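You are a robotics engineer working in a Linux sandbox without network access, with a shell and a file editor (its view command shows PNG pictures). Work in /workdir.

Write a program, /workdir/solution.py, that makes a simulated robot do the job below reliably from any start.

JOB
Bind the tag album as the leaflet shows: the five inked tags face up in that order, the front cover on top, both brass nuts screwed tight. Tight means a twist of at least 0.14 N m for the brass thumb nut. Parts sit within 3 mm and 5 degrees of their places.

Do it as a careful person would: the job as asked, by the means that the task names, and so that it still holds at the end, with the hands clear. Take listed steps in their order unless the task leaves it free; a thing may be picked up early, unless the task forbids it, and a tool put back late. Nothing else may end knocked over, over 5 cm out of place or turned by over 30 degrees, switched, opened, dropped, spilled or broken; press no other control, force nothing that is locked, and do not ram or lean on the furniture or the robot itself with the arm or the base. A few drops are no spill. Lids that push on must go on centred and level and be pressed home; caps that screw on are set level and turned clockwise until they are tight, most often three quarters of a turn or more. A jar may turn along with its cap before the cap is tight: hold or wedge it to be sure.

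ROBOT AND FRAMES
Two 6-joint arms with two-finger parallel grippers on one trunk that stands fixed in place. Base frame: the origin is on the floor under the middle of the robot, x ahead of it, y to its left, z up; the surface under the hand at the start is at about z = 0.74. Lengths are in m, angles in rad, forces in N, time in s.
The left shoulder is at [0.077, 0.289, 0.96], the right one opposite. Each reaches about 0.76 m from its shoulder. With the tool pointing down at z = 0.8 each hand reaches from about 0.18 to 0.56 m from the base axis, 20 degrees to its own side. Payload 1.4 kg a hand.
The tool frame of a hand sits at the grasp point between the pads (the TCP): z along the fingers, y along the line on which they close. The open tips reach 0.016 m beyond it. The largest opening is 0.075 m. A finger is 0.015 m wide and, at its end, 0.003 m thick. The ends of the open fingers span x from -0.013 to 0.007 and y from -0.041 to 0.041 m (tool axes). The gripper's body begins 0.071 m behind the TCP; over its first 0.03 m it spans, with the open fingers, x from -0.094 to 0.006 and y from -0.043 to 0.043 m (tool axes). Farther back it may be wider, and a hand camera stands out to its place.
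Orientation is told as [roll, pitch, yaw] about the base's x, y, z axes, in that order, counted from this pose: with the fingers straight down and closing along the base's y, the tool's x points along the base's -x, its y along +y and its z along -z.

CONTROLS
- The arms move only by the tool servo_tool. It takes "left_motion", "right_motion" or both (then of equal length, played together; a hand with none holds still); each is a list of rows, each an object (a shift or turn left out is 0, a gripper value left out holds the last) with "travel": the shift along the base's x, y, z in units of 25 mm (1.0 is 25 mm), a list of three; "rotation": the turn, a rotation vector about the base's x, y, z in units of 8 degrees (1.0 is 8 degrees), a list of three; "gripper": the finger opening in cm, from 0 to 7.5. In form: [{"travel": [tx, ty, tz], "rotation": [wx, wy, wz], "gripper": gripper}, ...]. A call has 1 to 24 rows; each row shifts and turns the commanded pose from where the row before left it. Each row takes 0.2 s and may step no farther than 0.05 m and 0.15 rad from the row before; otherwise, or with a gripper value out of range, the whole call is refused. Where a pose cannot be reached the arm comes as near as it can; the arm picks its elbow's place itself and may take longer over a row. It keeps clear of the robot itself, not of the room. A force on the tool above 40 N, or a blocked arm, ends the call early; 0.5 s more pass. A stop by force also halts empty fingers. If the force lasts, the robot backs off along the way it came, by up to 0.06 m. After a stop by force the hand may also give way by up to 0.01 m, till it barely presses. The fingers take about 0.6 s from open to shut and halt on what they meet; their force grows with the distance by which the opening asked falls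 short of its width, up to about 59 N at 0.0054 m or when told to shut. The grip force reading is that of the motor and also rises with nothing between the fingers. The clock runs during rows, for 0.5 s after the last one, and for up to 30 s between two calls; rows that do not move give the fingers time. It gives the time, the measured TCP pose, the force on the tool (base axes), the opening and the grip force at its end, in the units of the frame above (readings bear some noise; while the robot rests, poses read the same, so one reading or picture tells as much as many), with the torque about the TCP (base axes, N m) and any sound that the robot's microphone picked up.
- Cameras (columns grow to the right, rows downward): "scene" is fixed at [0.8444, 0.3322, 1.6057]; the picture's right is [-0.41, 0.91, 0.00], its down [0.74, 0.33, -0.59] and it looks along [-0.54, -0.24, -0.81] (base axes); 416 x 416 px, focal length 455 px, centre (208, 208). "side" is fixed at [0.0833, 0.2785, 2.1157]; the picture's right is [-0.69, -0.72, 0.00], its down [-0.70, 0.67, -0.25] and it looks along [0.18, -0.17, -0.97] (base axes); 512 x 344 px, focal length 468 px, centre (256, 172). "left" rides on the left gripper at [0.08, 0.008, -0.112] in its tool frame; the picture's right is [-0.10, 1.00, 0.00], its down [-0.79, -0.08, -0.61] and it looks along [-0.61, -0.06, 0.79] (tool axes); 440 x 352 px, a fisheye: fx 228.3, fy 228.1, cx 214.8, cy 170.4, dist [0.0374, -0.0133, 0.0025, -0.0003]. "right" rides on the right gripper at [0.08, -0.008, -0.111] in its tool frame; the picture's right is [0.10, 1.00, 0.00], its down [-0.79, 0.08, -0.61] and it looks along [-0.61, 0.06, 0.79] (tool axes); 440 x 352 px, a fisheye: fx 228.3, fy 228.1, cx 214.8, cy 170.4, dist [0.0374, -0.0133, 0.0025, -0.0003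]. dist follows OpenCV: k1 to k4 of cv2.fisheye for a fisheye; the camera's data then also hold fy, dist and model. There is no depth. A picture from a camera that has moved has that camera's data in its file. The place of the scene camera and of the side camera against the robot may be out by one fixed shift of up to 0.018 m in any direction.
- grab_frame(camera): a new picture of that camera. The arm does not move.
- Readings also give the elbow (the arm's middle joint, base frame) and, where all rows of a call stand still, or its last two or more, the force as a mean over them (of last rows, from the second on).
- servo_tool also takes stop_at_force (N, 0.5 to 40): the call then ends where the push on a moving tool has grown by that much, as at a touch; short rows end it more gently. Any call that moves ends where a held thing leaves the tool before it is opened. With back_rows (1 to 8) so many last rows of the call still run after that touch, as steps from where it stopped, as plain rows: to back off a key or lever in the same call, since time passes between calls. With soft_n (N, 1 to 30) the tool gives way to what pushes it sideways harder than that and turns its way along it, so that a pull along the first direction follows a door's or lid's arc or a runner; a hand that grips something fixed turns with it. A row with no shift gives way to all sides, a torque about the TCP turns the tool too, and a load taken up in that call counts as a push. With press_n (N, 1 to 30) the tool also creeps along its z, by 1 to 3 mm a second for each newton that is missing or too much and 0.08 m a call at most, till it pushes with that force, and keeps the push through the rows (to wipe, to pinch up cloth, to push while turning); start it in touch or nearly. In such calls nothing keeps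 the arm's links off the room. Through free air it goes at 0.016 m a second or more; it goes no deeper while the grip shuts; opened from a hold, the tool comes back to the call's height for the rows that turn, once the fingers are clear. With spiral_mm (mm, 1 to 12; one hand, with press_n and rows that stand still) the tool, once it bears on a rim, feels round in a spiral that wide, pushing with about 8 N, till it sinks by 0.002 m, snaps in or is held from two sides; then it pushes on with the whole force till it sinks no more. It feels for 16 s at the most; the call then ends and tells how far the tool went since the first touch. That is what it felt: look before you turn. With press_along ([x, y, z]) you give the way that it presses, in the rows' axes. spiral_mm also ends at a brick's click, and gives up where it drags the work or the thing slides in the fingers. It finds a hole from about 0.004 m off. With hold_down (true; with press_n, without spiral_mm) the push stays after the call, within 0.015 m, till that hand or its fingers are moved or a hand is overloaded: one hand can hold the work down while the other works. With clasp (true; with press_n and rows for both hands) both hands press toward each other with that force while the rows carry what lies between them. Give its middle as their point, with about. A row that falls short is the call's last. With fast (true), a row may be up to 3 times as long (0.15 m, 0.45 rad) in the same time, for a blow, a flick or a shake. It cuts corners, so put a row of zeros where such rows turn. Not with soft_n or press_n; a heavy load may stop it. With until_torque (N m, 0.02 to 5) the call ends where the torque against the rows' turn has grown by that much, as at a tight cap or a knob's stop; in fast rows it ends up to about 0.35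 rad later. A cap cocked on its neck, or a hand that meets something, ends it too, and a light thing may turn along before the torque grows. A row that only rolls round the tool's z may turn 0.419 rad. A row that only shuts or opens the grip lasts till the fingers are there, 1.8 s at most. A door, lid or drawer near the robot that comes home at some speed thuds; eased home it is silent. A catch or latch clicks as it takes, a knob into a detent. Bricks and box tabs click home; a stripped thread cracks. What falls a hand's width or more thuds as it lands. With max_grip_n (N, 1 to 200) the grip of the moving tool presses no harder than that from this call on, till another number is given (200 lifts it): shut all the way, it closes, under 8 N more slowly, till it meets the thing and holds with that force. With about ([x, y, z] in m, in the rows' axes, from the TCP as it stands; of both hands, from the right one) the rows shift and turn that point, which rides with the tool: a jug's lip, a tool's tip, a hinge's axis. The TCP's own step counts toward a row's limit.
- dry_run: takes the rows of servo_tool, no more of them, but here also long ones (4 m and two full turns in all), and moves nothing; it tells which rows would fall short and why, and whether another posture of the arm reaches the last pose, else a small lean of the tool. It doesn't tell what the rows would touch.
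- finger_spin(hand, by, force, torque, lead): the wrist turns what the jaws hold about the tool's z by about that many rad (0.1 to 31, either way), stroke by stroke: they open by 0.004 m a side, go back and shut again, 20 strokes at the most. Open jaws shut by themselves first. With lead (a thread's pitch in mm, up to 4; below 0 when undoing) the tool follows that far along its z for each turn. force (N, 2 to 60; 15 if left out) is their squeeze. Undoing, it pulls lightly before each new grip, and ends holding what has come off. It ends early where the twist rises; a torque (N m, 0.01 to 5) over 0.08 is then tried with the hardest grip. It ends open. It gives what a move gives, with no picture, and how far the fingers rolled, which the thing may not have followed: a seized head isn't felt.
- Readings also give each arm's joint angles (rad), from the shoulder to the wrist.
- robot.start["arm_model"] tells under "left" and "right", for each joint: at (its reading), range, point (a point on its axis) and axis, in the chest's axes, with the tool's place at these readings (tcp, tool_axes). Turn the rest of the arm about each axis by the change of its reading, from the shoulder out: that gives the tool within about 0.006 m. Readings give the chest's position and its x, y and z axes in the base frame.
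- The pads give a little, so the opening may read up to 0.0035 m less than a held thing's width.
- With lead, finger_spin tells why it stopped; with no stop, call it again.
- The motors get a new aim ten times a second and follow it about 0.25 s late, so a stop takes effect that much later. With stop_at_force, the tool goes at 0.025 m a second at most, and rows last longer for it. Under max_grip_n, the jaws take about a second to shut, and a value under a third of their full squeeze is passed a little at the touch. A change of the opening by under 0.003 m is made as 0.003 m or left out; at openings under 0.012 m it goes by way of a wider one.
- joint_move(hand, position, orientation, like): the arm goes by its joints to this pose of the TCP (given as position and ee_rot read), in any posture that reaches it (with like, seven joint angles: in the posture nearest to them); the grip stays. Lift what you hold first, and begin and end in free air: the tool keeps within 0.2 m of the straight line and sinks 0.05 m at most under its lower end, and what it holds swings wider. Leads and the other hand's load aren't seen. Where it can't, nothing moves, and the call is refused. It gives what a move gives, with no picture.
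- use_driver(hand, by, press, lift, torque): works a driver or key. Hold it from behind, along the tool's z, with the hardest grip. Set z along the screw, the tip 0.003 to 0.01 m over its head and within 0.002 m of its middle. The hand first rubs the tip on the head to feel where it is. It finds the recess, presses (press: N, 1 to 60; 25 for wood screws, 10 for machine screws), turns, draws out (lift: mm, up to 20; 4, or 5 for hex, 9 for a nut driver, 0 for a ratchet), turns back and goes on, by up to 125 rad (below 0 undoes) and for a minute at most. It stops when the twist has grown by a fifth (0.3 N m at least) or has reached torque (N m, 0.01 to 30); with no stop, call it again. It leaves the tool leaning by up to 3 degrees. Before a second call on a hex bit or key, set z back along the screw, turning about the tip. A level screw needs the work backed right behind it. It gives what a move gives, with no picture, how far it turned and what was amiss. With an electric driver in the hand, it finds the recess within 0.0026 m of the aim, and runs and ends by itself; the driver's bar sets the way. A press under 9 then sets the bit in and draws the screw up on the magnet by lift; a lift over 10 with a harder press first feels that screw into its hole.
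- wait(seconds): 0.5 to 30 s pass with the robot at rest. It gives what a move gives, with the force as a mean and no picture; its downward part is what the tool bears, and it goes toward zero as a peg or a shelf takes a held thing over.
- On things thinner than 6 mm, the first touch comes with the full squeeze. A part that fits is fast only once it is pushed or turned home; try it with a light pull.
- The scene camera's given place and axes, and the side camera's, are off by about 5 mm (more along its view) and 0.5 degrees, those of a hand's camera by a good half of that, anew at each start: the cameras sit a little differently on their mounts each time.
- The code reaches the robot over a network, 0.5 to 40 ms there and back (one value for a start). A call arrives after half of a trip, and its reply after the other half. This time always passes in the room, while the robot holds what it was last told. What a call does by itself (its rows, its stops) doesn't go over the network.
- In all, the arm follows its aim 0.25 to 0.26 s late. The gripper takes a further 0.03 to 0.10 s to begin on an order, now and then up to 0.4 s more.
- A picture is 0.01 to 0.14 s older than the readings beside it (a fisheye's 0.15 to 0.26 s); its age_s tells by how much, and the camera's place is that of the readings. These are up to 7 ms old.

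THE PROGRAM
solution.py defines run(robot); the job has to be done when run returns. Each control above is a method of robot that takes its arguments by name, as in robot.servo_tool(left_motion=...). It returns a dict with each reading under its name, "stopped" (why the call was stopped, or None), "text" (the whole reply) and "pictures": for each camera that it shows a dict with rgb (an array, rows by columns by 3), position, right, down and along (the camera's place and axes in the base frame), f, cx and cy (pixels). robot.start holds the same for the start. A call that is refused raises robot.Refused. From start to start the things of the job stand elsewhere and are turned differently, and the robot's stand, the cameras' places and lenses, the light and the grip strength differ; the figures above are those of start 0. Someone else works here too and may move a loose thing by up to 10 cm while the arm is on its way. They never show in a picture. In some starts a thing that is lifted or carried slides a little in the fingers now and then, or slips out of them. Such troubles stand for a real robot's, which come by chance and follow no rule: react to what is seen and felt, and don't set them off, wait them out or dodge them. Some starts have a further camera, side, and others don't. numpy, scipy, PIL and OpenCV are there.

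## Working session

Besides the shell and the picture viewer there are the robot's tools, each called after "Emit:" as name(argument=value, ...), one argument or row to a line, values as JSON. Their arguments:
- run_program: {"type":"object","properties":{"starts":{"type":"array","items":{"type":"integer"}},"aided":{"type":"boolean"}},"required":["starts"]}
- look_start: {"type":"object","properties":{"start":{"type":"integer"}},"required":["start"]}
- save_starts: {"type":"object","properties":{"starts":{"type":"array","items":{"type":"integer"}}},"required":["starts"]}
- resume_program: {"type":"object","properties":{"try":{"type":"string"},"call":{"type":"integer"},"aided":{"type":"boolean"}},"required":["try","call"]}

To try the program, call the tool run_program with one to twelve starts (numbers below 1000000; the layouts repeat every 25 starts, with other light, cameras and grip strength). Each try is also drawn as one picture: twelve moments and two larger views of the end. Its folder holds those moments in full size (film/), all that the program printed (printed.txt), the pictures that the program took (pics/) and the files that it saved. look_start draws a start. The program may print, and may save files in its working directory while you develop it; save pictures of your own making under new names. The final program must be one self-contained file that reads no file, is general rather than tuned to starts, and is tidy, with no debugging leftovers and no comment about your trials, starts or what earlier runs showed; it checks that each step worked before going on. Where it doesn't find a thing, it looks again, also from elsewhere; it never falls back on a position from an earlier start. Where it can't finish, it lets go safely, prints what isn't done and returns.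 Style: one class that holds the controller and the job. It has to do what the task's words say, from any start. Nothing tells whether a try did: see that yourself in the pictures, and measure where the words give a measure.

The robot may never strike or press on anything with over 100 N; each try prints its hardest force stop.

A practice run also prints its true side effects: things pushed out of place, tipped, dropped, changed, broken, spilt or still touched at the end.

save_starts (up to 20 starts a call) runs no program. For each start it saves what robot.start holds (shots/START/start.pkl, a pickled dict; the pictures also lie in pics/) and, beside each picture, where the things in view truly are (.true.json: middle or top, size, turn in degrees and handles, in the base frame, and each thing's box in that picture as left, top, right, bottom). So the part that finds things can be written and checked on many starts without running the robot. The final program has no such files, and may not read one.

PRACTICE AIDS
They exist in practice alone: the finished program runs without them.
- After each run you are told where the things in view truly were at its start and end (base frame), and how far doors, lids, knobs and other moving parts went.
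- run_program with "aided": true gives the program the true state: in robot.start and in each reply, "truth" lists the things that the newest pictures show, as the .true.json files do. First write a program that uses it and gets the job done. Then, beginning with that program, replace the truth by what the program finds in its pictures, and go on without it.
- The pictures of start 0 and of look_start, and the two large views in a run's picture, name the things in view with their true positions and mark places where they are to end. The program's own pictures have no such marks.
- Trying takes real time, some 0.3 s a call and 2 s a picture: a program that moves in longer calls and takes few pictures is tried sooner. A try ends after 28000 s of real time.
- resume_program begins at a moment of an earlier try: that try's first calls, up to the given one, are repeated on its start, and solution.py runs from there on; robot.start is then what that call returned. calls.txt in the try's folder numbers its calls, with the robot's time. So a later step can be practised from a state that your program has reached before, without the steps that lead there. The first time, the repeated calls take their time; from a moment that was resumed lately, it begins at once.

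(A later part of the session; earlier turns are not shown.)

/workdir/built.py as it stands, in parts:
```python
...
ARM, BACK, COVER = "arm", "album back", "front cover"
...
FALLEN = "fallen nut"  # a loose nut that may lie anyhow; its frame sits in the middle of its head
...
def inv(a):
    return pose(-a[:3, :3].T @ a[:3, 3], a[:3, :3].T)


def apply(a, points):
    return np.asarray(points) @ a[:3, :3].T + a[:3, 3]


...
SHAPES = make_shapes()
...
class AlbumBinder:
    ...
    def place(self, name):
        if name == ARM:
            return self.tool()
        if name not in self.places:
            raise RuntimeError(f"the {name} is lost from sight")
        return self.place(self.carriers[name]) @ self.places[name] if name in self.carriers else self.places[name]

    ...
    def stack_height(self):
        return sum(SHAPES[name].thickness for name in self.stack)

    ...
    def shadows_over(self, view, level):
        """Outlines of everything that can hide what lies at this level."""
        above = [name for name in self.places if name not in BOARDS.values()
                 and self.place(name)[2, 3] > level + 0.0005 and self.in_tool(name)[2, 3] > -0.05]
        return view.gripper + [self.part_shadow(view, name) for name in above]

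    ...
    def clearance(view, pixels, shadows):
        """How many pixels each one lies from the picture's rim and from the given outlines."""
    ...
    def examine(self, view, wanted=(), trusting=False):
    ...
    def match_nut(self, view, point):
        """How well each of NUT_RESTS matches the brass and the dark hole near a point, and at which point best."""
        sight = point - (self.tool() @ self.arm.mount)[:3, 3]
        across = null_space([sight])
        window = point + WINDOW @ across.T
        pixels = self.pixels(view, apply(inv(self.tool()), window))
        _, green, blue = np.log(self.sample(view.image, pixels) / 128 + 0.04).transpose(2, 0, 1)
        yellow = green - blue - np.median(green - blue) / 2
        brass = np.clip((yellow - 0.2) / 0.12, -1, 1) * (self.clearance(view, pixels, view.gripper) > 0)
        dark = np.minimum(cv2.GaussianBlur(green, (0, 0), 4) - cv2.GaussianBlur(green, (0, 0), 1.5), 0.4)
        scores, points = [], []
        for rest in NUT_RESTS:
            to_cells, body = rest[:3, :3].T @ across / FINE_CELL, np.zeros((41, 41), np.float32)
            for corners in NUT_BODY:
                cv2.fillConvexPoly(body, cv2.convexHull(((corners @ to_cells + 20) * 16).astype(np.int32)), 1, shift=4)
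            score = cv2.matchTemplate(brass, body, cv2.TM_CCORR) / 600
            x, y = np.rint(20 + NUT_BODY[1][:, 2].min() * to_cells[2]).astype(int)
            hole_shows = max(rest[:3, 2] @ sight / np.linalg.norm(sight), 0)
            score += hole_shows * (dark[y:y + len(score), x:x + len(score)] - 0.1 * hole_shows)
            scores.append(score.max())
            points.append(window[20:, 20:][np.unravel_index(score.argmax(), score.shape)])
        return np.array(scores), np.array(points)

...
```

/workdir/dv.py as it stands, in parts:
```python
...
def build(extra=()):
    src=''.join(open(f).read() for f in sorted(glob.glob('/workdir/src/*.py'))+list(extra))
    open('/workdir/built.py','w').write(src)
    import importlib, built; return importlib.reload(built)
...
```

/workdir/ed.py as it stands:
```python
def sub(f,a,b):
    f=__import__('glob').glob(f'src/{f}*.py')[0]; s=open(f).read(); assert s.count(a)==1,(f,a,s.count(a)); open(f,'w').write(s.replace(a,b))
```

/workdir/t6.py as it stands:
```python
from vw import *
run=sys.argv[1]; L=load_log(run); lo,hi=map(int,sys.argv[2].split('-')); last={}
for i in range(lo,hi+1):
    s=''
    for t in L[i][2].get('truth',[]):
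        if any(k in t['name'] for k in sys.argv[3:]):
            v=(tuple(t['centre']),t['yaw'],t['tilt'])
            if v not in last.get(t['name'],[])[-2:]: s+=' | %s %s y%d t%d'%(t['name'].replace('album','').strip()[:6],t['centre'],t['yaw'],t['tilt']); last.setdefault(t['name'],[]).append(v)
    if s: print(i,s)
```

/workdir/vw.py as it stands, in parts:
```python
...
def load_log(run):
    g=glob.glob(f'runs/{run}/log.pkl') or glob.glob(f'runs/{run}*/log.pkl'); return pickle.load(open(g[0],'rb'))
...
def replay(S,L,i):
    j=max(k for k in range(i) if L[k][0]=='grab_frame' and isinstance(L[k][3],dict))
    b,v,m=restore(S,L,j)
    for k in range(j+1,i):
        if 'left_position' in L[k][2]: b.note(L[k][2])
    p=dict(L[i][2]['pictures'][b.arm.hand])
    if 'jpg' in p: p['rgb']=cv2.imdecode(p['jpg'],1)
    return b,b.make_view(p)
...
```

```bash
cd /workdir && sed -n 331,640p src/40_job.py
```

```text
        and one that has caught on the posts is pressed down.
        """
        half = SHAPES[name].width / 2
        for attempt in range(6):
            self.use(self.hand_for(name))
            self.forget(BACK)
            self.locate(name)
            self.look(BACK)
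            place, on_album = self.place(name), BACK not in self.places and self.fell_by_album(name)
            slope, upper = abs(place[2, 1]), np.sign(place[2, 1])
            walls = [side for side in (-1, 1) if not on_album and self.floor(place[:3, 3]) == TABLE
                     and self.floor(apply(place, [0, side * (half + 0.01), 0])) > TABLE]
            self.say("fell", name, on_album, walls, self.place(name)[2, :2] * 100, self.place(name)[:3, 3] * 1000)  #D
            if on_album and (slope < 0.26 or attempt % 3 == 2) and all(self.post_in(name, hole) for hole in POSTS):
                self.shove(name, POSTS.mean(0), (0, 0, 0), (0, 0, -0.007))
                return True
            if slope > 0.26:
                self.shove(name, (0, upper * half), (0, 0.012 * upper, -0.009), (0, -0.018 * upper, -0.011))
            elif walls and attempt < 4:
                self.shove(name, POSTS[0], (0, 0.002 * walls[0], -0.004), (0, -0.035 * walls[0], -0.005))
            else:
                return False
        raise RuntimeError(f"the {name} does not lie level")

    def lies_flat(self, name):
        """Looks whether the leaf last put on lies flat and square on the album."""
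        self.doubt(name, [0.0015, 0.0015, 0.004, 0.08, 0.04, 0.03])
        self.look()
        self.get_clear()
        view = self.look()
        if name not in self.places or view.edges[name].mean() < 0.55:
            return False
        miss = gap(flat(0, 0, self.stack_height()), self.places[name])
        self.say("seated", name, round(view.edges[name].mean(), 2), miss * 1000)  #D
        return (np.abs(miss) < [0.003, 0.003, 0.004, 0.09, 0.06, 0.07]).all()

    def add_leaf(self, name):
        if self.held() or name not in self.handled or not self.fell_home(name):
            self.fetch(name, self.take_leaf)
            self.slip_on(name, flat(0, 0, POST_HEIGHT - CHAMFER + SHAPES[name].thickness), self.leaf_goes_on)
            self.release(0.07)
        self.lay(BACK, flat(*self.place(name)[:2, 3], SHAPES[BACK].level, yaw_of(self.place(name))), 0.002)
        self.stack.append(name)
        try:
            self.load_album()
            if not self.lies_flat(name):
                raise RuntimeError(f"the {name} does not lie flat on the album")
        except RuntimeError:
            self.stack.pop()
            self.forget(BACK)
            raise
        self.handled.remove(name)
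        self.load_album()

    def bumps(self, tool):
        """How many points of the fingers would at this pose be in a board, in the album or in what is on its posts."""
        points = apply(tool, FINGERS)
        inside = points[:, 2] < [self.floor(point) - 0.002 for point in points]
        for name, post in zip(NUTS, POSTS):
            offsets = apply(inv(self.whereabouts(BACK)), points) - [*post, POST_HEIGHT + 0.005]
            inside |= (np.hypot(*offsets.T[:2]) < (0.011 if name in self.turned else 0.005)) & (offsets[:, 2] < 0)
        return inside.sum()

    def tipping_plan(self, spot):
        """The hand's yaw and lean at the fallen nut and at a spot: to tip it over if that can be done, else to move it.

        A nut on its rim tips onto its foot if its head faces the camera's side.  It is set down facing the side,
        where the wrist has the most play.
        """
        centre, axis = self.place(FALLEN)[:3, 3], self.place(FALLEN)[:3, 2]
        on_rim = abs(axis[2]) < 0.5
        yaws = [np.arctan2(-axis[1], -axis[0])] if on_rim else self.heading(centre) + np.linspace(-1.8, 1.8, 13)
        plans = [(0, yaw, 0, *TIPPING) for yaw in yaws if axis[2] < 0.5]
        plans += [(1.5 + quarter % 2 + abs(lean - 0.2), yaw, quarter * np.pi / 2, lean, lean)
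                  for yaw, quarter, lean in product(yaws, range(4 if on_rim else 1), (0, 0.15, 0.3, 0.45, 0.6))]

        def cost(plan):
            rank, yaw, twist, lean, _ = plan
            roll = abs(wrap(yaw + twist - self.heading(centre)))
            return rank + self.bumps(grip_pose(centre, yaw + twist, lean, END)) + 0.1 * roll

        for _, yaw, twist, first, last in sorted(plans, key=cost):
            if self.reaches(grip_pose(centre, yaw + twist, first, END)):
                for roll in (-1.57, 1.57, -1.3, 1.3, -1.8, 1.8, -1.0, 1.0):
                    there = grip_pose(spot, self.heading(spot) + roll + twist, last, END)
                    if not self.bumps(there) and self.reaches(there):
                        return (yaw + twist, first), (self.heading(spot) + roll + twist, last)
        raise RuntimeError(f"the {FALLEN} is out of reach")

    def tip_nut(self):
        """Brings the fallen nut to the middle of the album's cover, and nearer to upright if the arm can."""
        def spot():
            return apply(self.place(BACK), [0, -0.006, self.stack_height() + 0.0125])

        def grip():
            centre = self.place(FALLEN)[:3, 3]
            return grip_pose(np.r_[centre[:2], max(centre[2], self.floor(centre) + 0.006)], *first, END)

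        def goal():
            return grip_pose(spot(), *last, END)

        first, last = self.tipping_plan(spot())
        self.say("tip", *np.round([wrap(first[0] - self.heading(spot())), first[1], wrap(last[0] - self.heading(spot())), last[1]], 2), self.bumps(grip()))  #D
        width = self.pinch(FALLEN, grip, 0.034, (0.0015, 0.003, 0.0015, 0.04, 0.05, 0.08), 25)
        self.say("grip", FALLEN, width, self.read("gripper_force"))  #D
        if not 0.008 < width < 0.022:
            raise RuntimeError(f"the fingers missed the {FALLEN}")
        self.get_clear()
        self.put(FALLEN, pose(spot()), np.zeros(6))
        self.forget(FALLEN)
        self.approach(BACK, goal, (0.04, 0.015, 0.008))
        self.swing(gap(self.tool(), goal())[2] - 0.003, 0.01, press=0.3)
        self.let_go(0.034)

    def study_nut(self):
        """Finds the fallen nut and the album, and looks from several sides how the nut rests."""
        self.hand_for(BACK)
        self.use(self.hand_for(FALLEN))
        self.locate(BACK)
        self.locate(FALLEN)
        for roll in (-0.5, -1.0, 1.0, 0.5):
            if self.sight(*self.place(FALLEN)[:2, 3], 0.21, roll):
                self.watch(FALLEN)
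        self.say("rests", self.rest_scores.argmax(), np.round(100 * (self.rest_scores - self.rest_scores.max())).astype(int).tolist())  #D
        self.restart_command()
        return self.place(FALLEN)[:3, 3], self.place(FALLEN)[2, 2] > 0.5

    def recover_nut(self, name):
        """Sees to a nut that may have fallen until the hand holds it upright or it is found sitting on a post.

        One that seems upright may yet lean on an edge, so it is taken as it stands only after every other mishap.
        """
        self.forget(name)
        if name in self.hints:
            self.hints[FALLEN] = self.hints.pop(name)
        for moves in range(6):
            centre, upright = self.study_nut()
            top = np.r_[centre[:2], self.floor(centre) + NUT_HEIGHT]
            offsets = np.linalg.norm(apply(inv(self.whereabouts(BACK)), centre)[:2] - POSTS, axis=1)
            owner = NUTS[offsets.argmin()]
            seated = offsets.min() < 0.006 and owner not in self.turned
            if upright and (seated or (moves or self.mishaps % 2 == 0) and self.nut_grip(name, top)):
                break
            self.tip_nut()
        else:
            raise RuntimeError(f"the {name} does not get onto its foot")
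        self.forget(FALLEN)
        del self.hints[FALLEN]
        if seated:
            self.say("seated", owner, offsets.min())  #D
            self.forget_all()
            if owner in self.hints:  # it is on the other nut's post, so the two change roles
                self.hints[name] = self.hints.pop(owner)
            self.handled.discard(name)
            self.turned[owner] = 0.0
        else:
            self.lay(name, pose(top), 0.003)
            self.take_nut(name)

    def nut_grip(self, name, top):
        """The hand's yaw and lean at an upright nut, such that it can also hold the nut over its post; or None."""
        post = apply(self.whereabouts(BACK), [*POSTS[NUTS.index(name)], POST_HEIGHT + NUT_HEIGHT])
        for roll, lean in product((0, 0.5, -0.5, 1.0, -1.0), (0.25, 0.35, 0.45, 0.55, 0.62, 0.15)):
            here = grip_pose(top - NUT_WAIST, self.heading(top) + roll, lean)
            if self.reaches(here, grip_pose(post - NUT_WAIST, self.heading(post), lean)) and not self.bumps(here):
                self.say("nut grip", roll, lean)  #D
                return self.heading(top) + roll, lean
        return None

    def take_nut(self, name):
        top = self.place(name)[:3, 3]
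        grip = self.nut_grip(name, top)
        if not grip:
            raise RuntimeError(f"the {name} is out of reach")
        self.lay(name, flat(*top, grip[0]), 0.003)
        sizes = (0.0015, 0.003, 0.0015, 0.03, 0.05, 0.2)
        self.take(name, grip_pose(-NUT_WAIST, 0, grip[1]), 0.038, sizes, 25, (0.0175, 0.021), 0.04)
        self.handled.add(name)

    def add_nut(self, name):
        if not self.held() and (name in self.handled or self.mishaps > 2):
            self.recover_nut(name)
        if name not in self.turned:
            self.fetch(name, self.take_nut)
            top = [*POSTS[NUTS.index(name)], POST_HEIGHT - CHAMFER + NUT_HEIGHT]
            yaw = self.heading(apply(self.place(BACK), top)) - yaw_of(self.place(BACK))
            self.slip_on(name, flat(*top, yaw), self.nut_goes_on)
            self.release(0.045)
            self.turned[name] = 0.0
            self.load_album()

    def at_nut(self, name, roll):
        """Tool pose with the pads round a nut on its post and the fingertips just clear of the cover."""
        point = apply(self.place(BACK), [*self.places[name][:2, 3], self.stack_height() + 0.0095])
        return grip_pose(point, self.heading(point) + roll, STROKE_LEAN)

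    def grip_nut(self, name):
        def goal():
            return self.at_nut(name, STROKE)

        if np.linalg.norm(apply(self.tool(), PAD) - apply(goal(), PAD)) > 0.012:
            self.get_clear()
            self.approach(BACK, goal, (0.05, 0.025), 0.045)
            self.move(goal(), 0.03)
        else:
            self.move(goal())
        self.settle(BACK, goal, tolerances(flat(0, 0, 0, yaw_of(goal())), 0.0015, 0.002, 0.0015, 0.035, 0.05, 0.1), 12)
        width = self.set_grip(0.0)
        self.say("grip", name, width, self.read("gripper_force"))  #D
        if width < 0.0175 and self.turned[name] < 2 * np.pi:
            del self.turned[name]
            raise RuntimeError(f"the {name} is not on its post")
        if not 0.0175 < width < 0.021:
            raise RuntimeError(f"the fingers missed the {name}")

    def stroke(self, name):
        """Turns the gripped nut clockwise, bearing down so that the album stays; True once it is tight."""
        twists, first = self.twists[name], len(self.twists[name])
        centre, start, album = apply(self.at_nut(name, 0), PAD), self.turned[name], yaw_of(self.place(BACK))
        seat = 2 * np.pi * (POST_HEIGHT - NUT_SOCKET - self.stack_height()) / PITCH
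        x, y = POSTS[NUTS.index(name)]
        roll, along = STROKE, 0.0
        while roll > 0.1 - STROKE and along < 0.25:
            extra = np.array(twists[-3:]) - np.median(twists) if len(twists) > 3 else np.zeros(1)
            rising, near = extra.mean() > 0.045 or extra[-1] > 0.09, self.turned[name] > seat - 4
            roll -= min(0.2 if rising else 0.5 if near else 1.6, roll + STROKE)
            self.move(grip_pose(centre, self.heading(centre) + roll, STROKE_LEAN), press=self.press)
            lever = self.tool()[:3, 3] - apply(self.tool(), PAD)
            twists.append(self.read("moment")[2] + np.cross(lever, self.read("wrist_force"))[2])
            self.turned[name] = start + STROKE - roll - along
            if self.read("width") < 0.0172:
                raise RuntimeError(f"the {name} slipped in the fingers")
            self.doubt(BACK, [0.002, 0.002, 0, 0, 0, 0], keep=True)
            self.spread[SLOTS[BACK], SLOTS[BACK]] += 0.1 ** 2 * np.outer(*[[y, -x, 0, 0, 0, 1]] * 2)
            self.look(BACK)
            if BACK not in self.places:
                raise RuntimeError(f"the album turned with the {name}")
            along = wrap(album - yaw_of(self.place(BACK)))
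            self.turned[name] = start + STROKE - roll - along
            self.say("turn", round(self.turned[name], 2), round(twists[-1], 3), round(np.median(twists), 3), "along", round(along, 2), self.read("wrist_force"), self.read("width"))  #D
            if near and len(twists) >= first + 3 and np.mean(twists[-3:]) > np.median(twists) + 0.13:
                return True
        if along >= 0.25:
            self.press = min(self.press + 2, 20)
        return False

    def screw(self, name):
        """Gives a nut one stroke, having first put it on its post if it is not there."""
        if name not in self.turned:
            self.add_nut(name)
        self.arrange()
        post = apply(self.whereabouts(BACK), [*POSTS[NUTS.index(name)], 0])
        if self.distance(self.arm.hand, post) > 0.475:
            self.use(self.nearest(post))
        if BACK not in self.places:
            self.locate(BACK)
        self.grip_nut(name)
        self.felt[name] += self.stroke(name)
        self.let_go(0.045)
        self.doubt(BACK, [0.002, 0.002, 0, 0, 0, 0.04], keep=True)
        self.load_album()
        self.watch(BACK)

    # ------------------------------------------------------------------ the whole job

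    def back_off(self, keep_hold):
        """Gets the hand into free air after a mishap."""
        name = self.held()
        if name and self.read("width") < (0.0008 if name == BACK else 0.7 * SHAPES[name].width):
            self.forget(name)
        if not self.held():
            self.set_grip(min(0.075, max(0.045, self.read("width") + 0.02)))
        self.get_clear()
        self.restart_command()
        if self.held() == BACK or self.held() and not keep_hold:
            self.put_back()
        if not self.held():
            self.forget_all()
            self.arm.offset = self.arm.usual_offset

    def persist(self, step, *arguments):
        """Does a step, and after a mishap takes it up again from what is then seen; tells whether it got done."""
        for attempt in range(15):
            self.mishaps = attempt
            try:
                if attempt:
                    self.back_off(keep_hold=attempt % 3)
                step(*arguments)
                self.arm.usual_offset = self.arm.offset
                return True
            except (RuntimeError, self.robot.Refused) as mishap:
                print(f"Mishap: {mishap}.")
                self.say("MISHAP", mishap)  #D
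        return False

    def steps(self):
        """The job's steps in order; each nut gets strokes until it has been felt tight in two grips."""
        yield self.use, "left"
        yield from ((self.survey, hand) for hand in ("right", "left"))
        yield from ((self.add_leaf, name) for name in LEAVES)
        yield from ((self.screw, name) for name, _ in product(NUTS, range(30)) if self.felt[name] < 2)

    def run(self):
        if not all(self.persist(*step) for step in self.steps()):
            self.persist(self.back_off, False)
        self.persist(self.park)
        undone = [name for name in LEAVES if name not in self.stack] + [name for name in NUTS if self.felt[name] < 2]
        print("Not done: " + ", ".join(undone) + "." if undone else "The album is bound and both nuts are tight.")
```

```bash
cd /workdir && cat vw.py | head -80; cat exp24.py; cat devlog.py; grep -v "settle\| try \|signs\|refit" runs/047_start12/notes.txt | tail -60
```

```text
import sys; from dv import *
def load_log(run):
    g=glob.glob(f'runs/{run}/log.pkl') or glob.glob(f'runs/{run}*/log.pkl'); return pickle.load(open(g[0],'rb'))
def restore(S,L,i):
    import copy
    class B(S.AlbumBinder):
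        def say(s,*a): print('  ',*a)
    b=B(types.SimpleNamespace(start=L[0][2])); m=L[i][3]
    b.reading=[r for n,k,r,_ in L[:i+1] if 'left_position' in r][-1]
    b.__dict__.update(copy.deepcopy(m['state']))
    for h,d in m['arms'].items(): b.arms[h].__dict__.update(copy.deepcopy(d))
    b.arm=b.arms[m['hand']]; p=dict(L[i][2]['pictures'][m['hand']])
    if 'jpg' in p: p['rgb']=cv2.imdecode(p['jpg'],1)
    return b,b.make_view(p),m
def replay(S,L,i):
    j=max(k for k in range(i) if L[k][0]=='grab_frame' and isinstance(L[k][3],dict))
    b,v,m=restore(S,L,j)
    for k in range(j+1,i):
        if 'left_position' in L[k][2]: b.note(L[k][2])
    p=dict(L[i][2]['pictures'][b.arm.hand])
    if 'jpg' in p: p['rgb']=cv2.imdecode(p['jpg'],1)
    return b,b.make_view(p)
def overlay(S,b,v,scale=2,box=(0,0,440,300),label=''):
    im=cv2.resize((255*(np.clip(v.image*np.median(b.arm.woods,axis=0)/128,0,255)/255.)**.75).astype(np.uint8),None,fx=scale,fy=scale,interpolation=cv2.INTER_CUBIC)
    P=lambda u:tuple(int(round(x)) for x in np.clip(((np.asarray(u,float)+.5)*scale-.5)*8,-1e6,1e6))
    for n,m in v.edges.items():
        for s,g in zip(v.strips.get(n,[]),m): cv2.line(im,P(s[1]),P(s[-2]),(0,255,255) if g else (255,0,0),1,cv2.LINE_AA,3)
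    x0,y0,x1,y1=[int(t*scale) for t in box]; im=im[y0:y1,x0:x1].copy(); cv2.putText(im,str(label),(4,18),0,.6,(255,255,0),2); return im
def show(S,L,i,scale=2,box=(60,0,380,250),raw=False,gamma=.75):
    b,v,m=restore(S,L,i)
    im=cv2.resize((255*(np.clip(v.image*np.median(b.arm.woods,axis=0)/128,0,255)/255.)**gamma).astype(np.uint8),None,fx=scale,fy=scale,interpolation=cv2.INTER_CUBIC)
    P=lambda u:tuple(int(round(x)) for x in np.clip(((np.asarray(u,float)+.5)*scale-.5)*8,-1e6,1e6))
    if not raw:
        for n,(st,good) in m['edges'].items():
            for s,g in zip(st,good): cv2.line(im,P(s[0]),P(s[1]),(0,255,255) if g else (255,0,0),1,cv2.LINE_AA,3)
        if S.BACK in b.places:
            for p in S.POSTS: cv2.circle(im,P(b.pixels(v,S.apply(b.in_tool(S.BACK),[*p,S.POST_HEIGHT]))),10,(255,255,255),-1,cv2.LINE_AA,3)
        n=b.held()
        if n:
            for p in (S.POSTS if n in S.LEAVES else [(0,0)]): cv2.circle(im,P(b.pixels(v,S.apply(b.in_tool(n),[*p,0]))),20,(0,255,0),1,cv2.LINE_AA,3)
    x0,y0,x1,y1=[int(t*scale) for t in box]; im=im[y0:y1,x0:x1].copy(); cv2.putText(im,str(i),(4,18),0,.6,(255,255,0),2); return im
if __name__=='__main__':
    import argparse; A=argparse.ArgumentParser(); A.add_argument('run'); A.add_argument('calls'); A.add_argument('-s',type=float,default=1.3); A.add_argument('-c',type=int,default=3); A.add_argument('-b',default='60,0,380,250'); A.add_argument('-r',action='store_true'); A.add_argument('-v',action='store_true'); a=A.parse_args()
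    S=build(); L=load_log(a.run); idx=[]
    for t in a.calls.split(','):
        lo,hi=(t.split('-')*2)[:2]; idx+=[i for i in range(int(lo),min(int(hi)+1,len(L))) if L[i][0]=='grab_frame' and isinstance(L[i][3],dict)]
    if a.v:
        for i in idx: print(i,{k:(round(x[1].mean(),2),len(x[1])) for k,x in L[i][3]['edges'].items()})
    save('v/a.png',mont([show(S,L,i,a.s,[int(x) for x in a.b.split(',')],a.r) for i in idx],a.c))

class Dropper(Dev):
    plan=None
    def take(s,name,*a):
        s.count=None
        Dev.take(s,name,*a)
        if s.plan.get(name):
            s.count=s.plan[name].pop()
            if s.count==0:
                s.count=None; p=s.tool()[:3,3]; q=s.whereabouts(BACK)[:3,3]; u=s.rng.uniform(0,1)
                for _ in range(30):
                    x=np.r_[(p+(q-p)*u)[:2]+s.rng.normal(0,.015,2),s.rng.uniform(.81,.84)]
                    g=grip_pose(x,s.heading(x)+s.rng.uniform(-1,1),s.rng.uniform(.3,.9))
                    if s.solve(g) is not None: s.move(g); break
                s.drop()
    def drop(s):
        n=s.held(); s.say('DROP',n,s.tool()[:3,3]*1000); s.handled.add(n)
        Dev.send(s,[s.arm.command]*3,min(.075,s.read('width')+.008)); Dev.send(s,[s.arm.command]*3,0.0)
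        s.forget(n); raise RuntimeError('dropped '+n)
    def send(s,commands,grip=None,**o):
        if s.held() and getattr(s,'count',None) is not None and grip is None:
            s.count-=1
            if s.count<0:
                s.count=None; k=max(1,int(len(commands)*s.rng.uniform(.2,1)))
                Dev.send(s,commands[:k]); s.drop()
        Dev.send(s,commands,grip,**o)
    def release(s,o):
        s.count=None; Dev.release(s,o)
    def put_nut(s,n):
        if n not in s.turned: s.add_nut(n)
    def steps(s):
        yield s.use,'left'
        for h in('right','left'): yield s.survey,h
        for n in LEAVES: yield s.add_leaf,n
        for n in NUTS: yield s.put_nut,n
def run(robot):
    def job(p):
        b=Dropper(p); b.rng=np.random.default_rng(int(1e4*sum(np.abs(p.start['left_joint angles']))))
        b.plan={n:[int(b.rng.integers(0,5)),0] for n in NUTS}
        b.run()
    guarded(robot,job)

import pickle as _pickle, time as _time, traceback as _tb
class _Proxy:
    def __init__(s, robot):
        s._r = robot; s.start = robot.start; s.Refused = robot.Refused; s.log = [('start', {}, robot.start, None)]; s.tag = None; s.notes=[]
    def __getattr__(s, name):
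        f = getattr(s._r, name)
        def call(**k):
            r = f(**k)
            if 'pictures' in r and name!='grab_frame': r['pictures']={}
            s.log.append((name, k, r, s.tag))
            if r.get('stopped') or any(w in r['text'] for w in ('reach','leant','heard')): s.notes.append('%d ! %s %s %s'%(len(s.log) - 1, name, r.get('stopped'), [l for l in r['text'].split('\n') if any(w in l for w in ('reach','leant','heard'))]))
            return r
        return call
    def save(s):
        for e in s.log:
            for p in e[2].get('pictures',{}).values():
                if isinstance(p.get('rgb'),np.ndarray) and e[0]!='start': p['jpg']=cv2.imencode('.jpg',p.pop('rgb'),[cv2.IMWRITE_JPEG_QUALITY,96,cv2.IMWRITE_JPEG_SAMPLING_FACTOR,cv2.IMWRITE_JPEG_SAMPLING_FACTOR_444])[1]
        _pickle.dump(s.log, open('log.pkl', 'wb')); open('notes.txt','w').write('\n'.join(s.notes)+'\n')
np.set_printoptions(precision=1, suppress=True, linewidth=200, legacy='1.25')
_NAMES={'album back':BACK,'album front cover':COVER,'album tag board':'left board','album cover board':'right board',**{c+' album tag':c+' tag' for c in('blue','green','yellow','orange','pink')}}
_STATE=('places','carriers','hints','spread','origin','misjudged','handled','stack','mishaps','rest_scores','turned','twists','felt','press')
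class Dev(AlbumBinder):
    def say(s,*a): s.robot.notes.append('%d %.0fs %s '%(len(s.robot.log)-1,s.reading['time_s'],s.arm.hand[0])+' '.join(str(x) for x in a))
    def look(s,*a,**k):
        v=AlbumBinder.look(s,*a,**k); s.snap(v); return v
    def persist(s,step,*a):
        s.say('==',step.__name__,*a); return AlbumBinder.persist(s,step,*a)
    def snap(s,v):
        import copy
        s.robot.log[-1]=s.robot.log[-1][:3]+(dict(state=copy.deepcopy({k:getattr(s,k) for k in _STATE}),opening=v.opening,hand=s.arm.hand,
            arms={h:copy.deepcopy({k:x for k,x in vars(a).items() if k not in('known','axes','points','rest','limits','zero')}) for h,a in s.arms.items()},
            edges={n:(v.strips[n][:,[1,-2]].astype(np.float16),m) for n,m in v.edges.items() if len(m) and len(m)==len(v.strips[n])}),)
def resume(p,blob):
    import base64,zlib
    st,m,reading=_pickle.loads(zlib.decompress(base64.b64decode(blob)))
    p.start=st; p.log[0]=('start',{},st,None); b=Dev(p); b.reading=reading
    b.__dict__.update(m['state'])
    for h,d in m['arms'].items(): b.arms[h].__dict__.update(d)
    b.arm=b.arms[m['hand']]
    return b
def guarded(robot,job):
    p=_Proxy(robot); t=_time.process_time()
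    try: job(p)
    except Exception: _tb.print_exc()
    finally: p.save(); print('calls',len(p.log),'pictures',sum(e[0]=='grab_frame' for e in p.log),'cpu %.0f'%(_time.process_time()-t))
816 1118s r spot 13 13 0.76 [413.1 -21.1 749.5] True
818 1120s r spot 12 0 0.75 [415.5 -21.4 749.5] True
821 1127s r spot 14 14 0.37 [414.2 -15.3 749.5] True
821 1127s r spot 12 12 0.34 [415.  -16.5 749.5] True
821 1127s r MISHAP the fallen nut is not where it was
827 1137s r spot 12 12 0.57 [414.6 -19.4 749.5] True
829 1140s r spot 13 13 0.75 [413.9 -20.8 749.5] True
831 1142s r spot 12 0 0.74 [415.1 -23.9 749.5] True
834 1150s r spot 12 16 0.35 [414.3 -16.4 749.5] True
834 1150s r spot 16 16 0.31 [415.7 -17.2 749.5] True
834 1150s r MISHAP the fallen nut is not where it was
840 1159s r spot 2 2 0.54 [414.3 -21.7 749.5] True
842 1162s r spot 13 13 0.72 [413.6 -23.2 749.5] True
844 1164s r spot 15 0 0.82 [415.3 -22.  749.5] True
847 1172s r spot 12 16 0.33 [414.3 -17.  749.5] True
847 1172s r spot 12 12 0.28 [414.1 -17.1 749.5] True
847 1172s r MISHAP the fallen nut is not where it was
853 1180s r spot 3 3 0.57 [413.8 -21.4 749.5] True
855 1184s r spot 14 14 0.73 [412.9 -19.3 749.5] True
857 1186s r spot 14 0 0.77 [412.8 -20.  749.5] True
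860 1193s r spot 14 17 0.39 [414.  -13.6 749.5] True
860 1193s r spot 16 16 0.37 [415.2 -15.  749.5] True
860 1193s r MISHAP the fallen nut is not where it was
866 1202s r spot 12 12 0.5 [416.  -18.3 749.5] True
868 1205s r spot 13 13 0.7 [414.6 -21.2 749.5] True
870 1208s r spot 14 0 0.78 [414.7 -19.8 749.5] True
873 1215s r spot 14 16 0.37 [415.3 -14.8 749.5] True
873 1215s r spot 12 12 0.34 [415.8 -15.6 749.5] True
873 1215s r MISHAP the fallen nut is not where it was
879 1224s r spot 12 12 0.48 [416.1 -19.  749.5] True
881 1226s r spot 13 13 0.72 [413.9 -21.9 749.5] True
883 1229s r spot 3 0 0.86 [415.4 -22.9 749.5] True
886 1236s r spot 12 16 0.44 [414.1 -16.7 749.5] True
888 1239s r spot 12 12 0.46 [414.8 -18.8 749.5] True
888 1239s r rests 12 [-71, -95, -26, -20, -23, -46, -65, -78, -84, -73, -44, -12, 0, -8, -13, -9, -3, -27, -61, -82, -89, -81, -72, -58, -47, -43]
889 1240s r tip 0.41 0.15 1.57 0.15 1
891 1242s r spot 12 14 0.5 [414.3 -17.4 749.5] True
893 1243s r spot 12 13 0.55 [421.9  -8.3 749.5] True
895 1246s r spot 13 14 0.6 [424.6  -6.4 749.5] True
897 1248s r spot 13 14 0.66 [424.   -6.9 749.5] True
899 1250s r spot 13 14 0.65 [425.3  -5.9 749.5] True
901 1252s r spot 13 13 0.7 [426.   -5.5 749.5] True
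903 1254s r spot 13 13 0.71 [425.7  -4.8 749.5] True
905 1258s r spot 13 14 0.66 [426.3  -4.3 749.5] True
907 1260s r spot 13 13 0.92 [418.5  -9.  749.5] True
909 1262s r spot 13 14 0.92 [421.5  -9.5 749.5] True
910 1264s r grip fallen nut 0.0 33.4
910 1264s r MISHAP the fingers missed the fallen nut
917 1274s r spot 0 0 1.12 [345.1 -32.1 769.9] False
919 1277s r spot 0 0 1.11 [346.1 -30.3 769.9] False
919 1277s r spot 15 15 0.79 [ 652.6 -218.1  749.5] False
921 1281s r spot 0 0 1.13 [347.2 -29.3 769.9] False
921 1281s r spot 1 1 0.62 [ 666.2 -222.2  744.5] False
923 1284s r spot 2 2 0.58 [417.6 -16.8 749.5] True
925 1288s r spot 2 25 0.72 [418.3 -14.6 749.5] True
927 1290s r spot 2 3 0.82 [418.2 -15.3 749.5] True
930 1298s r spot 15 16 0.25 [420.9  -5.3 749.5] True
930 1298s r MISHAP the fallen nut is not where it was
930 1298s r == back_off False
932 1300s r == park
```

```bash
cd /workdir && grep -v "settle\| try \|signs\|refit" runs/047_start10/notes.txt | tail -50
```

```text
897 1197s r spot 19 19 0.76 [ 617.4 -155.1  749.5] False
897 1197s r spot 21 21 1.04 [ 712.  -135.3  749.5] False
897 1197s r spot 22 22 1.05 [ 711.6 -135.2  749.5] False
897 1197s r spot 3 3 1.05 [389.5 -15.2 772.1] True
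899 1200s r spot 2 15 0.87 [388.8 -13.8 772.1] True
901 1204s r spot 15 15 0.95 [390.4 -13.8 772.1] True
903 1207s r spot 14 1 0.83 [380.5 -12.  772.1] False
903 1207s r spot 1 1 0.97 [384.8 -10.7 767.1] False
903 1207s r spot 0 0 1.12 [372.5 -10.3 769.9] False
903 1207s r spot 19 19 0.86 [ 634.  -168.5  749.5] False
903 1207s r calibrate [-0.  0.  0.] 0.07
907 1211s r spot 12 12 1.02 [385.7 -13.5 772.1] False
907 1211s r spot 19 19 0.87 [ 642.2 -172.5  749.5] False
907 1211s r spot 20 20 0.89 [ 642.  -172.5  749.5] False
909 1213s r spot 19 19 0.89 [ 630.5 -169.9  749.5] False
909 1213s r spot 14 14 -0.08 [727.2 -74.  749.5] False
909 1213s r spot 19 19 1.04 [ 756.  -197.2  749.5] False
911 1217s r spot 19 19 0.78 [ 642.9 -170.2  749.5] False
913 1221s r spot 25 25 -0.34 [379.2 -16.4 772.1] False
915 1226s r spot 12 12 0.92 [386.2 -17.1 772.1] False
917 1229s r spot 0 0 0.97 [393.8 -15.1 769.9] True
919 1232s r spot 1 1 1.25 [385.6 -13.  767.1] False
919 1232s r MISHAP the fallen nut is not where it was
925 1239s r spot 12 12 0.96 [382.  -13.1 772.1] False
925 1239s r spot 19 19 0.89 [ 641.9 -162.6  749.5] False
925 1239s r spot 19 19 0.94 [ 640.6 -162.3  749.5] False
927 1241s r spot 19 19 0.94 [ 630.4 -162.6  749.5] False
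927 1241s r spot 19 19 1.07 [ 758.1 -187.6  749.5] False
929 1245s r spot 12 12 1.04 [379.9 -13.3 772.1] False
929 1245s r spot 19 19 0.83 [ 642.7 -163.3  749.5] False
931 1249s r spot 25 25 -0.35 [375.3 -15.1 772.1] False
931 1249s r spot 14 14 0.03 [732.5  11.2 749.5] False
933 1254s r spot 12 12 1.01 [381.5 -13.7 772.1] False
935 1258s r spot 13 13 0.9 [384.4 -12.9 772.1] True
937 1260s r spot 0 0 1.12 [374.4 -12.5 769.9] False
937 1260s r MISHAP the fallen nut is not where it was
943 1267s r spot 12 12 0.98 [382.  -12.1 772.1] False
943 1267s r spot 19 19 0.93 [ 641.4 -165.3  749.5] False
943 1267s r spot 19 19 0.95 [ 641.1 -165.1  749.5] False
945 1269s r spot 19 19 0.93 [ 630.8 -163.7  749.5] False
945 1269s r spot 19 19 1.1 [ 760.  -188.6  749.5] False
947 1272s r spot 12 12 1.14 [367.7 -11.6 772.1] False
947 1272s r spot 19 19 0.77 [ 643.6 -163.   749.5] False
949 1277s r spot 25 25 -0.32 [375.  -15.1 772.1] False
951 1281s r spot 12 12 1.09 [366.2 -12.3 772.1] False
951 1281s r spot 10 10 0.98 [383.9 -13.4 772.1] True
953 1284s r spot 11 0 0.99 [375.  -12.4 772.1] False
953 1284s r MISHAP the fallen nut is not where it was
953 1284s r == back_off False
955 1286s r == park
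```

```bash
cd /workdir && export OMP_NUM_THREADS=1 && python vw.py 047_start12 879-910,923-930 -r -b 100,20,340,200 -s 1.5 -c 4 && cp v/a.png v/b.png && python vw.py 047_start10 897-903,933-937,951-953 -r -b 100,20,340,200 -s 1.5 -c 4
```

```text
(no output)
```

View /workdir/v/b.png

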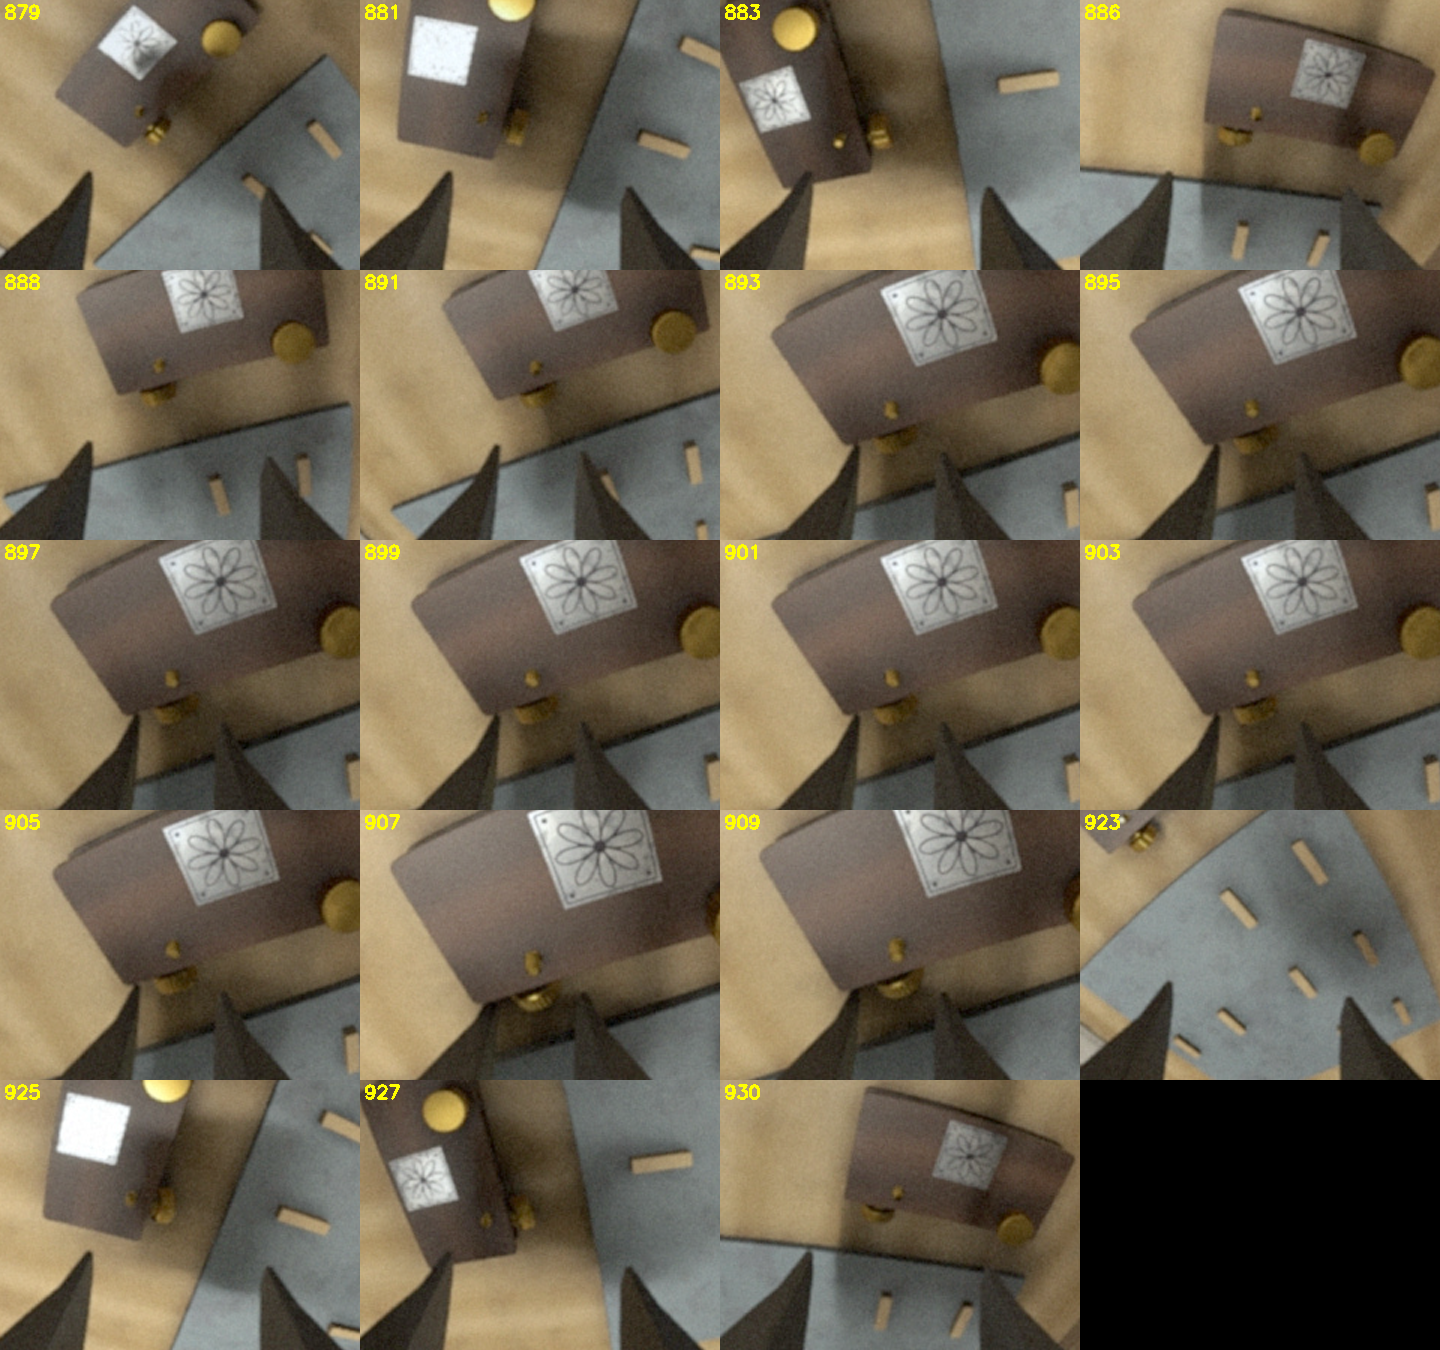

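View /workdir/v/a.png

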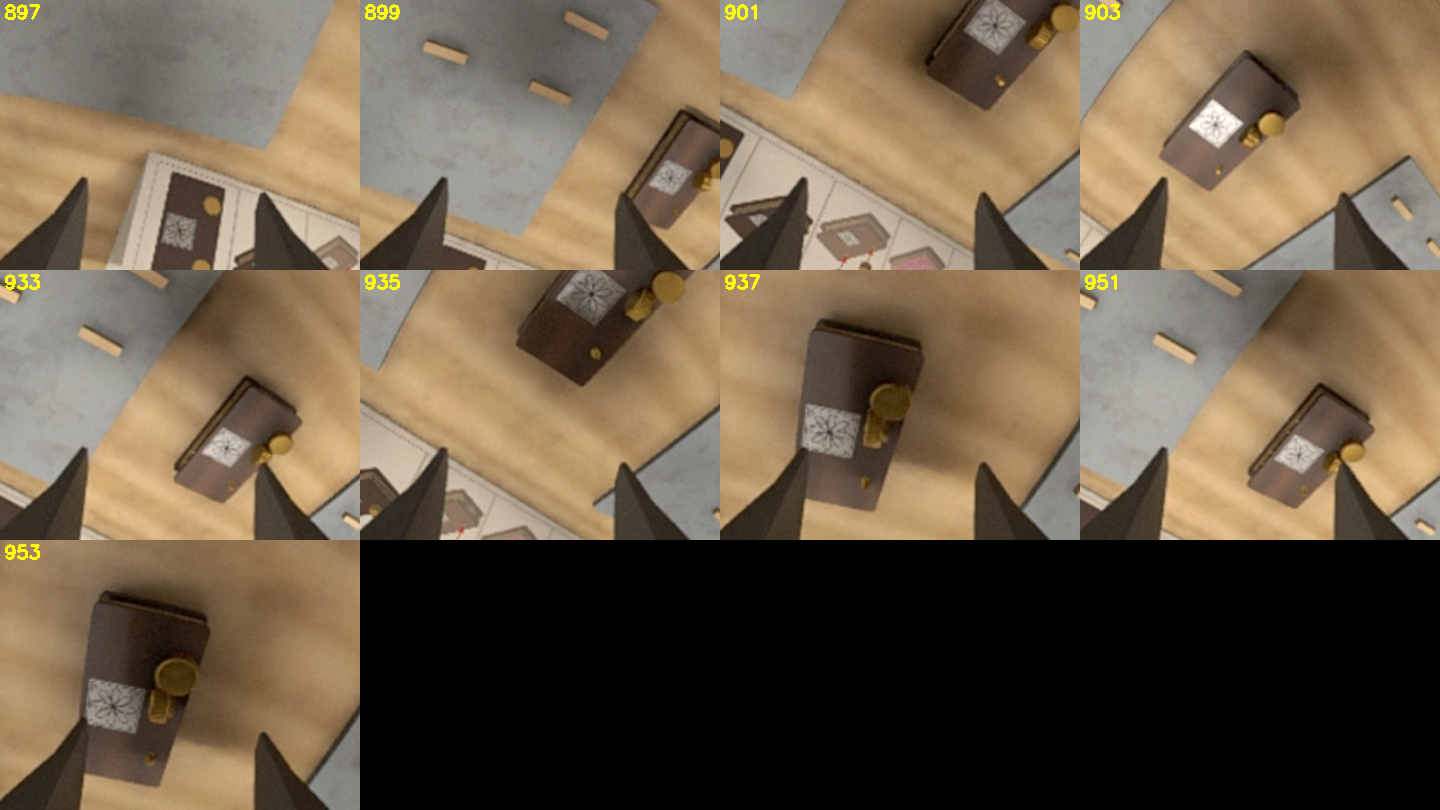

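```bash
cd /workdir && export OMP_NUM_THREADS=1 && cp -r src src_v11 && python - <<'E'
from ed import sub
sub('30','''        brass = np.clip((yellow - 0.2) / 0.12, -1, 1) * (self.clearance(view, pixels, view.gripper) > 0)
''','''        level = min(SHAPES[BACK].level + self.stack_height(), point[2] if FALLEN in self.places else np.inf)
        shown = self.clearance(view, pixels, self.shadows_over(view, level)) > 0.5
        brass = np.clip((yellow - 0.2) / 0.12, -1, 1) * shown
''')
E
cat > w9.py <<'E'
import sys; from vw import *
S=build()
for run,idx in (('047_start12',[814,816,818,821,827,829,831,834,844,847,879,881,883,886,888,891,893,895,905,907,909,925,927,930]),('047_start10',[915,917,919,925,929,933,935,937,943,947,951,953])):
    L=load_log(run)
    for i in idx:
        if L[i][0]!='grab_frame': continue
        b,v=replay(S,L,i)
        print(run,i,[n for n in b.places]); b.examine(v,[S.FALLEN])
        if S.FALLEN in b.places and S.BACK in b.places: print('      on album',np.round(1000*S.apply(S.inv(b.place(S.BACK)),b.place(S.FALLEN)[:3,3]),1))
E
python w9.py 2>&1 | grep -v " try \|signs\|refit"; python t6.py 047_start12 879-880 | tail -12; python t6.py 047_start10 935-936 | tail -12
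```

```text
047_start12 814 ['album back', 'front cover', 'first nut']
   spot 12 12 0.51 [413.1 -19.8 749.5] True
      on album [37.6 39.7  3.7]
047_start12 816 ['album back', 'front cover', 'first nut', 'fallen nut']
   spot 13 1 0.75 [415.4 -18.8 749.5] True
      on album [36.8 38.1  3.7]
047_start12 818 ['album back', 'front cover', 'first nut', 'fallen nut']
   spot 14 0 0.78 [414.2 -18.4 749.5] True
      on album [37.5 40.4  3.7]
047_start12 821 ['album back', 'front cover', 'first nut', 'fallen nut']
   spot 3 1 0.52 [416.2 -32.8 772.1] True
      on album [40.2 26.6 26.3]
047_start12 827 ['album back', 'front cover', 'first nut']
   spot 12 12 0.55 [415.2 -18.4 749.5] True
      on album [38.1 40.   3.7]
047_start12 829 ['album back', 'front cover', 'first nut', 'fallen nut']
   spot 12 13 0.74 [413.9 -21.5 749.5] True
      on album [36.2 38.3  3.7]
047_start12 831 ['album back', 'fallen nut', 'front cover', 'first nut']
   spot 12 0 0.72 [413.6 -22.9 749.5] True
      on album [36.1 37.3  3.7]
047_start12 834 ['album back', 'fallen nut', 'front cover', 'first nut']
   spot 3 0 0.51 [416.8 -33.2 772.1] True
      on album [39.3 26.7 26.3]
047_start12 844 ['album back', 'front cover', 'first nut', 'fallen nut']
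   spot 15 0 0.82 [415.3 -21.3 749.5] True
      on album [38.1 38.6  3.7]
047_start12 847 ['album back', 'front cover', 'first nut', 'fallen nut']
   spot 15 2 0.53 [415.9 -33.5 772.1] True
      on album [39.1 27.4 26.3]
047_start12 879 ['album back', 'front cover', 'first nut']
   spot 12 12 0.45 [415.9 -18.3 749.5] True
      on album [38.8 40.5  3.7]
047_start12 881 ['album back', 'front cover', 'first nut', 'fallen nut']
   spot 12 13 0.7 [413.1 -22.7 749.5] True
      on album [36.9 37.3  3.7]
047_start12 883 ['album back', 'front cover', 'first nut', 'fallen nut']
   spot 3 0 0.85 [414.6 -22.7 749.5] True
      on album [38.2 36.9  3.7]
047_start12 886 ['album back', 'front cover', 'first nut', 'fallen nut']
   spot 3 1 0.58 [415.5 -33.6 772.1] True
      on album [39.8 27.1 26.3]
047_start12 888 ['album back', 'front cover', 'first nut', 'fallen nut']
   spot 12 1 0.58 [414.8 -18.8 749.5] True
      on album [38.7 41.8  3.7]
047_start12 891 ['album back', 'front cover', 'first nut', 'fallen nut']
   spot 12 1 0.57 [415.3 -17.8 749.5] True
      on album [39.1 42.6  3.7]
047_start12 893 ['album back', 'front cover', 'first nut', 'fallen nut']
   spot 12 12 0.64 [422.2  -9.  749.5] True
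      on album [40.3 45.4  3.7]
047_start12 895 ['album back', 'fallen nut', 'front cover', 'first nut']
   spot 12 13 0.57 [424.5  -8.3 749.5] True
      on album [40.8 44.4  3.7]
047_start12 905 ['album back', 'fallen nut', 'front cover', 'first nut']
   spot 13 15 0.67 [426.6  -5.  749.5] True
      on album [40.5 45.3  3.7]
047_start12 907 ['album back', 'fallen nut', 'front cover', 'first nut']
   spot 13 13 0.99 [419.5  -9.1 749.5] True
      on album [40.3 47.4  3.7]
047_start12 909 ['album back', 'fallen nut', 'front cover', 'first nut']
   spot 13 13 0.97 [421.5  -9.5 749.5] True
      on album [42.8 47.6  3.7]
047_start12 925 ['album back', 'front cover', 'first nut', 'fallen nut']
   spot 12 0 0.78 [418.2 -12.5 749.5] True
      on album [36.9 38.5  3.7]
047_start12 927 ['album back', 'front cover', 'first nut', 'fallen nut']
   spot 2 0 0.82 [419.1 -14.8 749.5] True
      on album [36.5 34.6  3.7]
047_start12 930 ['album back', 'front cover', 'first nut', 'fallen nut']
   spot 2 1 0.48 [421.2 -24.1 772.1] True
      on album [38.7 25.6 26.3]
047_start10 915 ['album back', 'front cover', 'first nut']
   spot 14 14 0.87 [390.6 -15.6 772.1] True
      on album [-14.3  15.7  26.3]
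047_start10 917 ['album back', 'front cover', 'first nut', 'right board']
   spot 0 0 0.96 [393.8 -15.1 769.9] True
      on album [-11.9  16.6  24.1]
047_start10 919 ['album back', 'front cover', 'first nut', 'right board', 'fallen nut']
   spot 1 1 0.32 [385.5 -12.3 767.1] False
047_start10 925 ['album back', 'front cover', 'first nut']
   spot 3 3 0.81 [386.6 -14.3 772.1] True
      on album [-14.6  15.   26.3]
047_start10 929 ['album back', 'front cover', 'first nut']
   spot 10 10 0.74 [385.4 -14.4 772.1] True
      on album [-15.8  14.9  26.3]
047_start10 933 ['album back', 'front cover', 'first nut']
   spot 10 10 0.87 [384.9 -13.8 772.1] True
      on album [-16.8  15.1  26.3]
047_start10 935 ['album back', 'front cover', 'first nut', 'right board']
   spot 2 2 0.89 [390.1 -13.4 772.1] True
      on album [-12.4  15.1  26.3]
047_start10 937 ['album back', 'front cover', 'first nut', 'right board', 'fallen nut']
   spot 13 4 0.29 [387.7 -13.2 772.1] True
047_start10 943 ['album back', 'front cover', 'first nut']
   spot 13 13 0.91 [386.8 -12.8 772.1] True
      on album [-14.4  15.   26.3]
047_start10 947 ['album back', 'front cover', 'first nut']
   spot 19 19 0.79 [ 644.2 -162.9  749.5] False
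047_start10 951 ['album back', 'front cover', 'first nut']
   spot 15 15 0.3 [374.  -12.8 772.1] False
   spot 10 10 0.88 [384.3 -12.4 772.1] True
      on album [-16.2  16.4  26.3]
047_start10 953 ['album back', 'front cover', 'first nut', 'right board', 'fallen nut']
   spot 12 12 0.21 [383.2 -14.2 772.1] True
```

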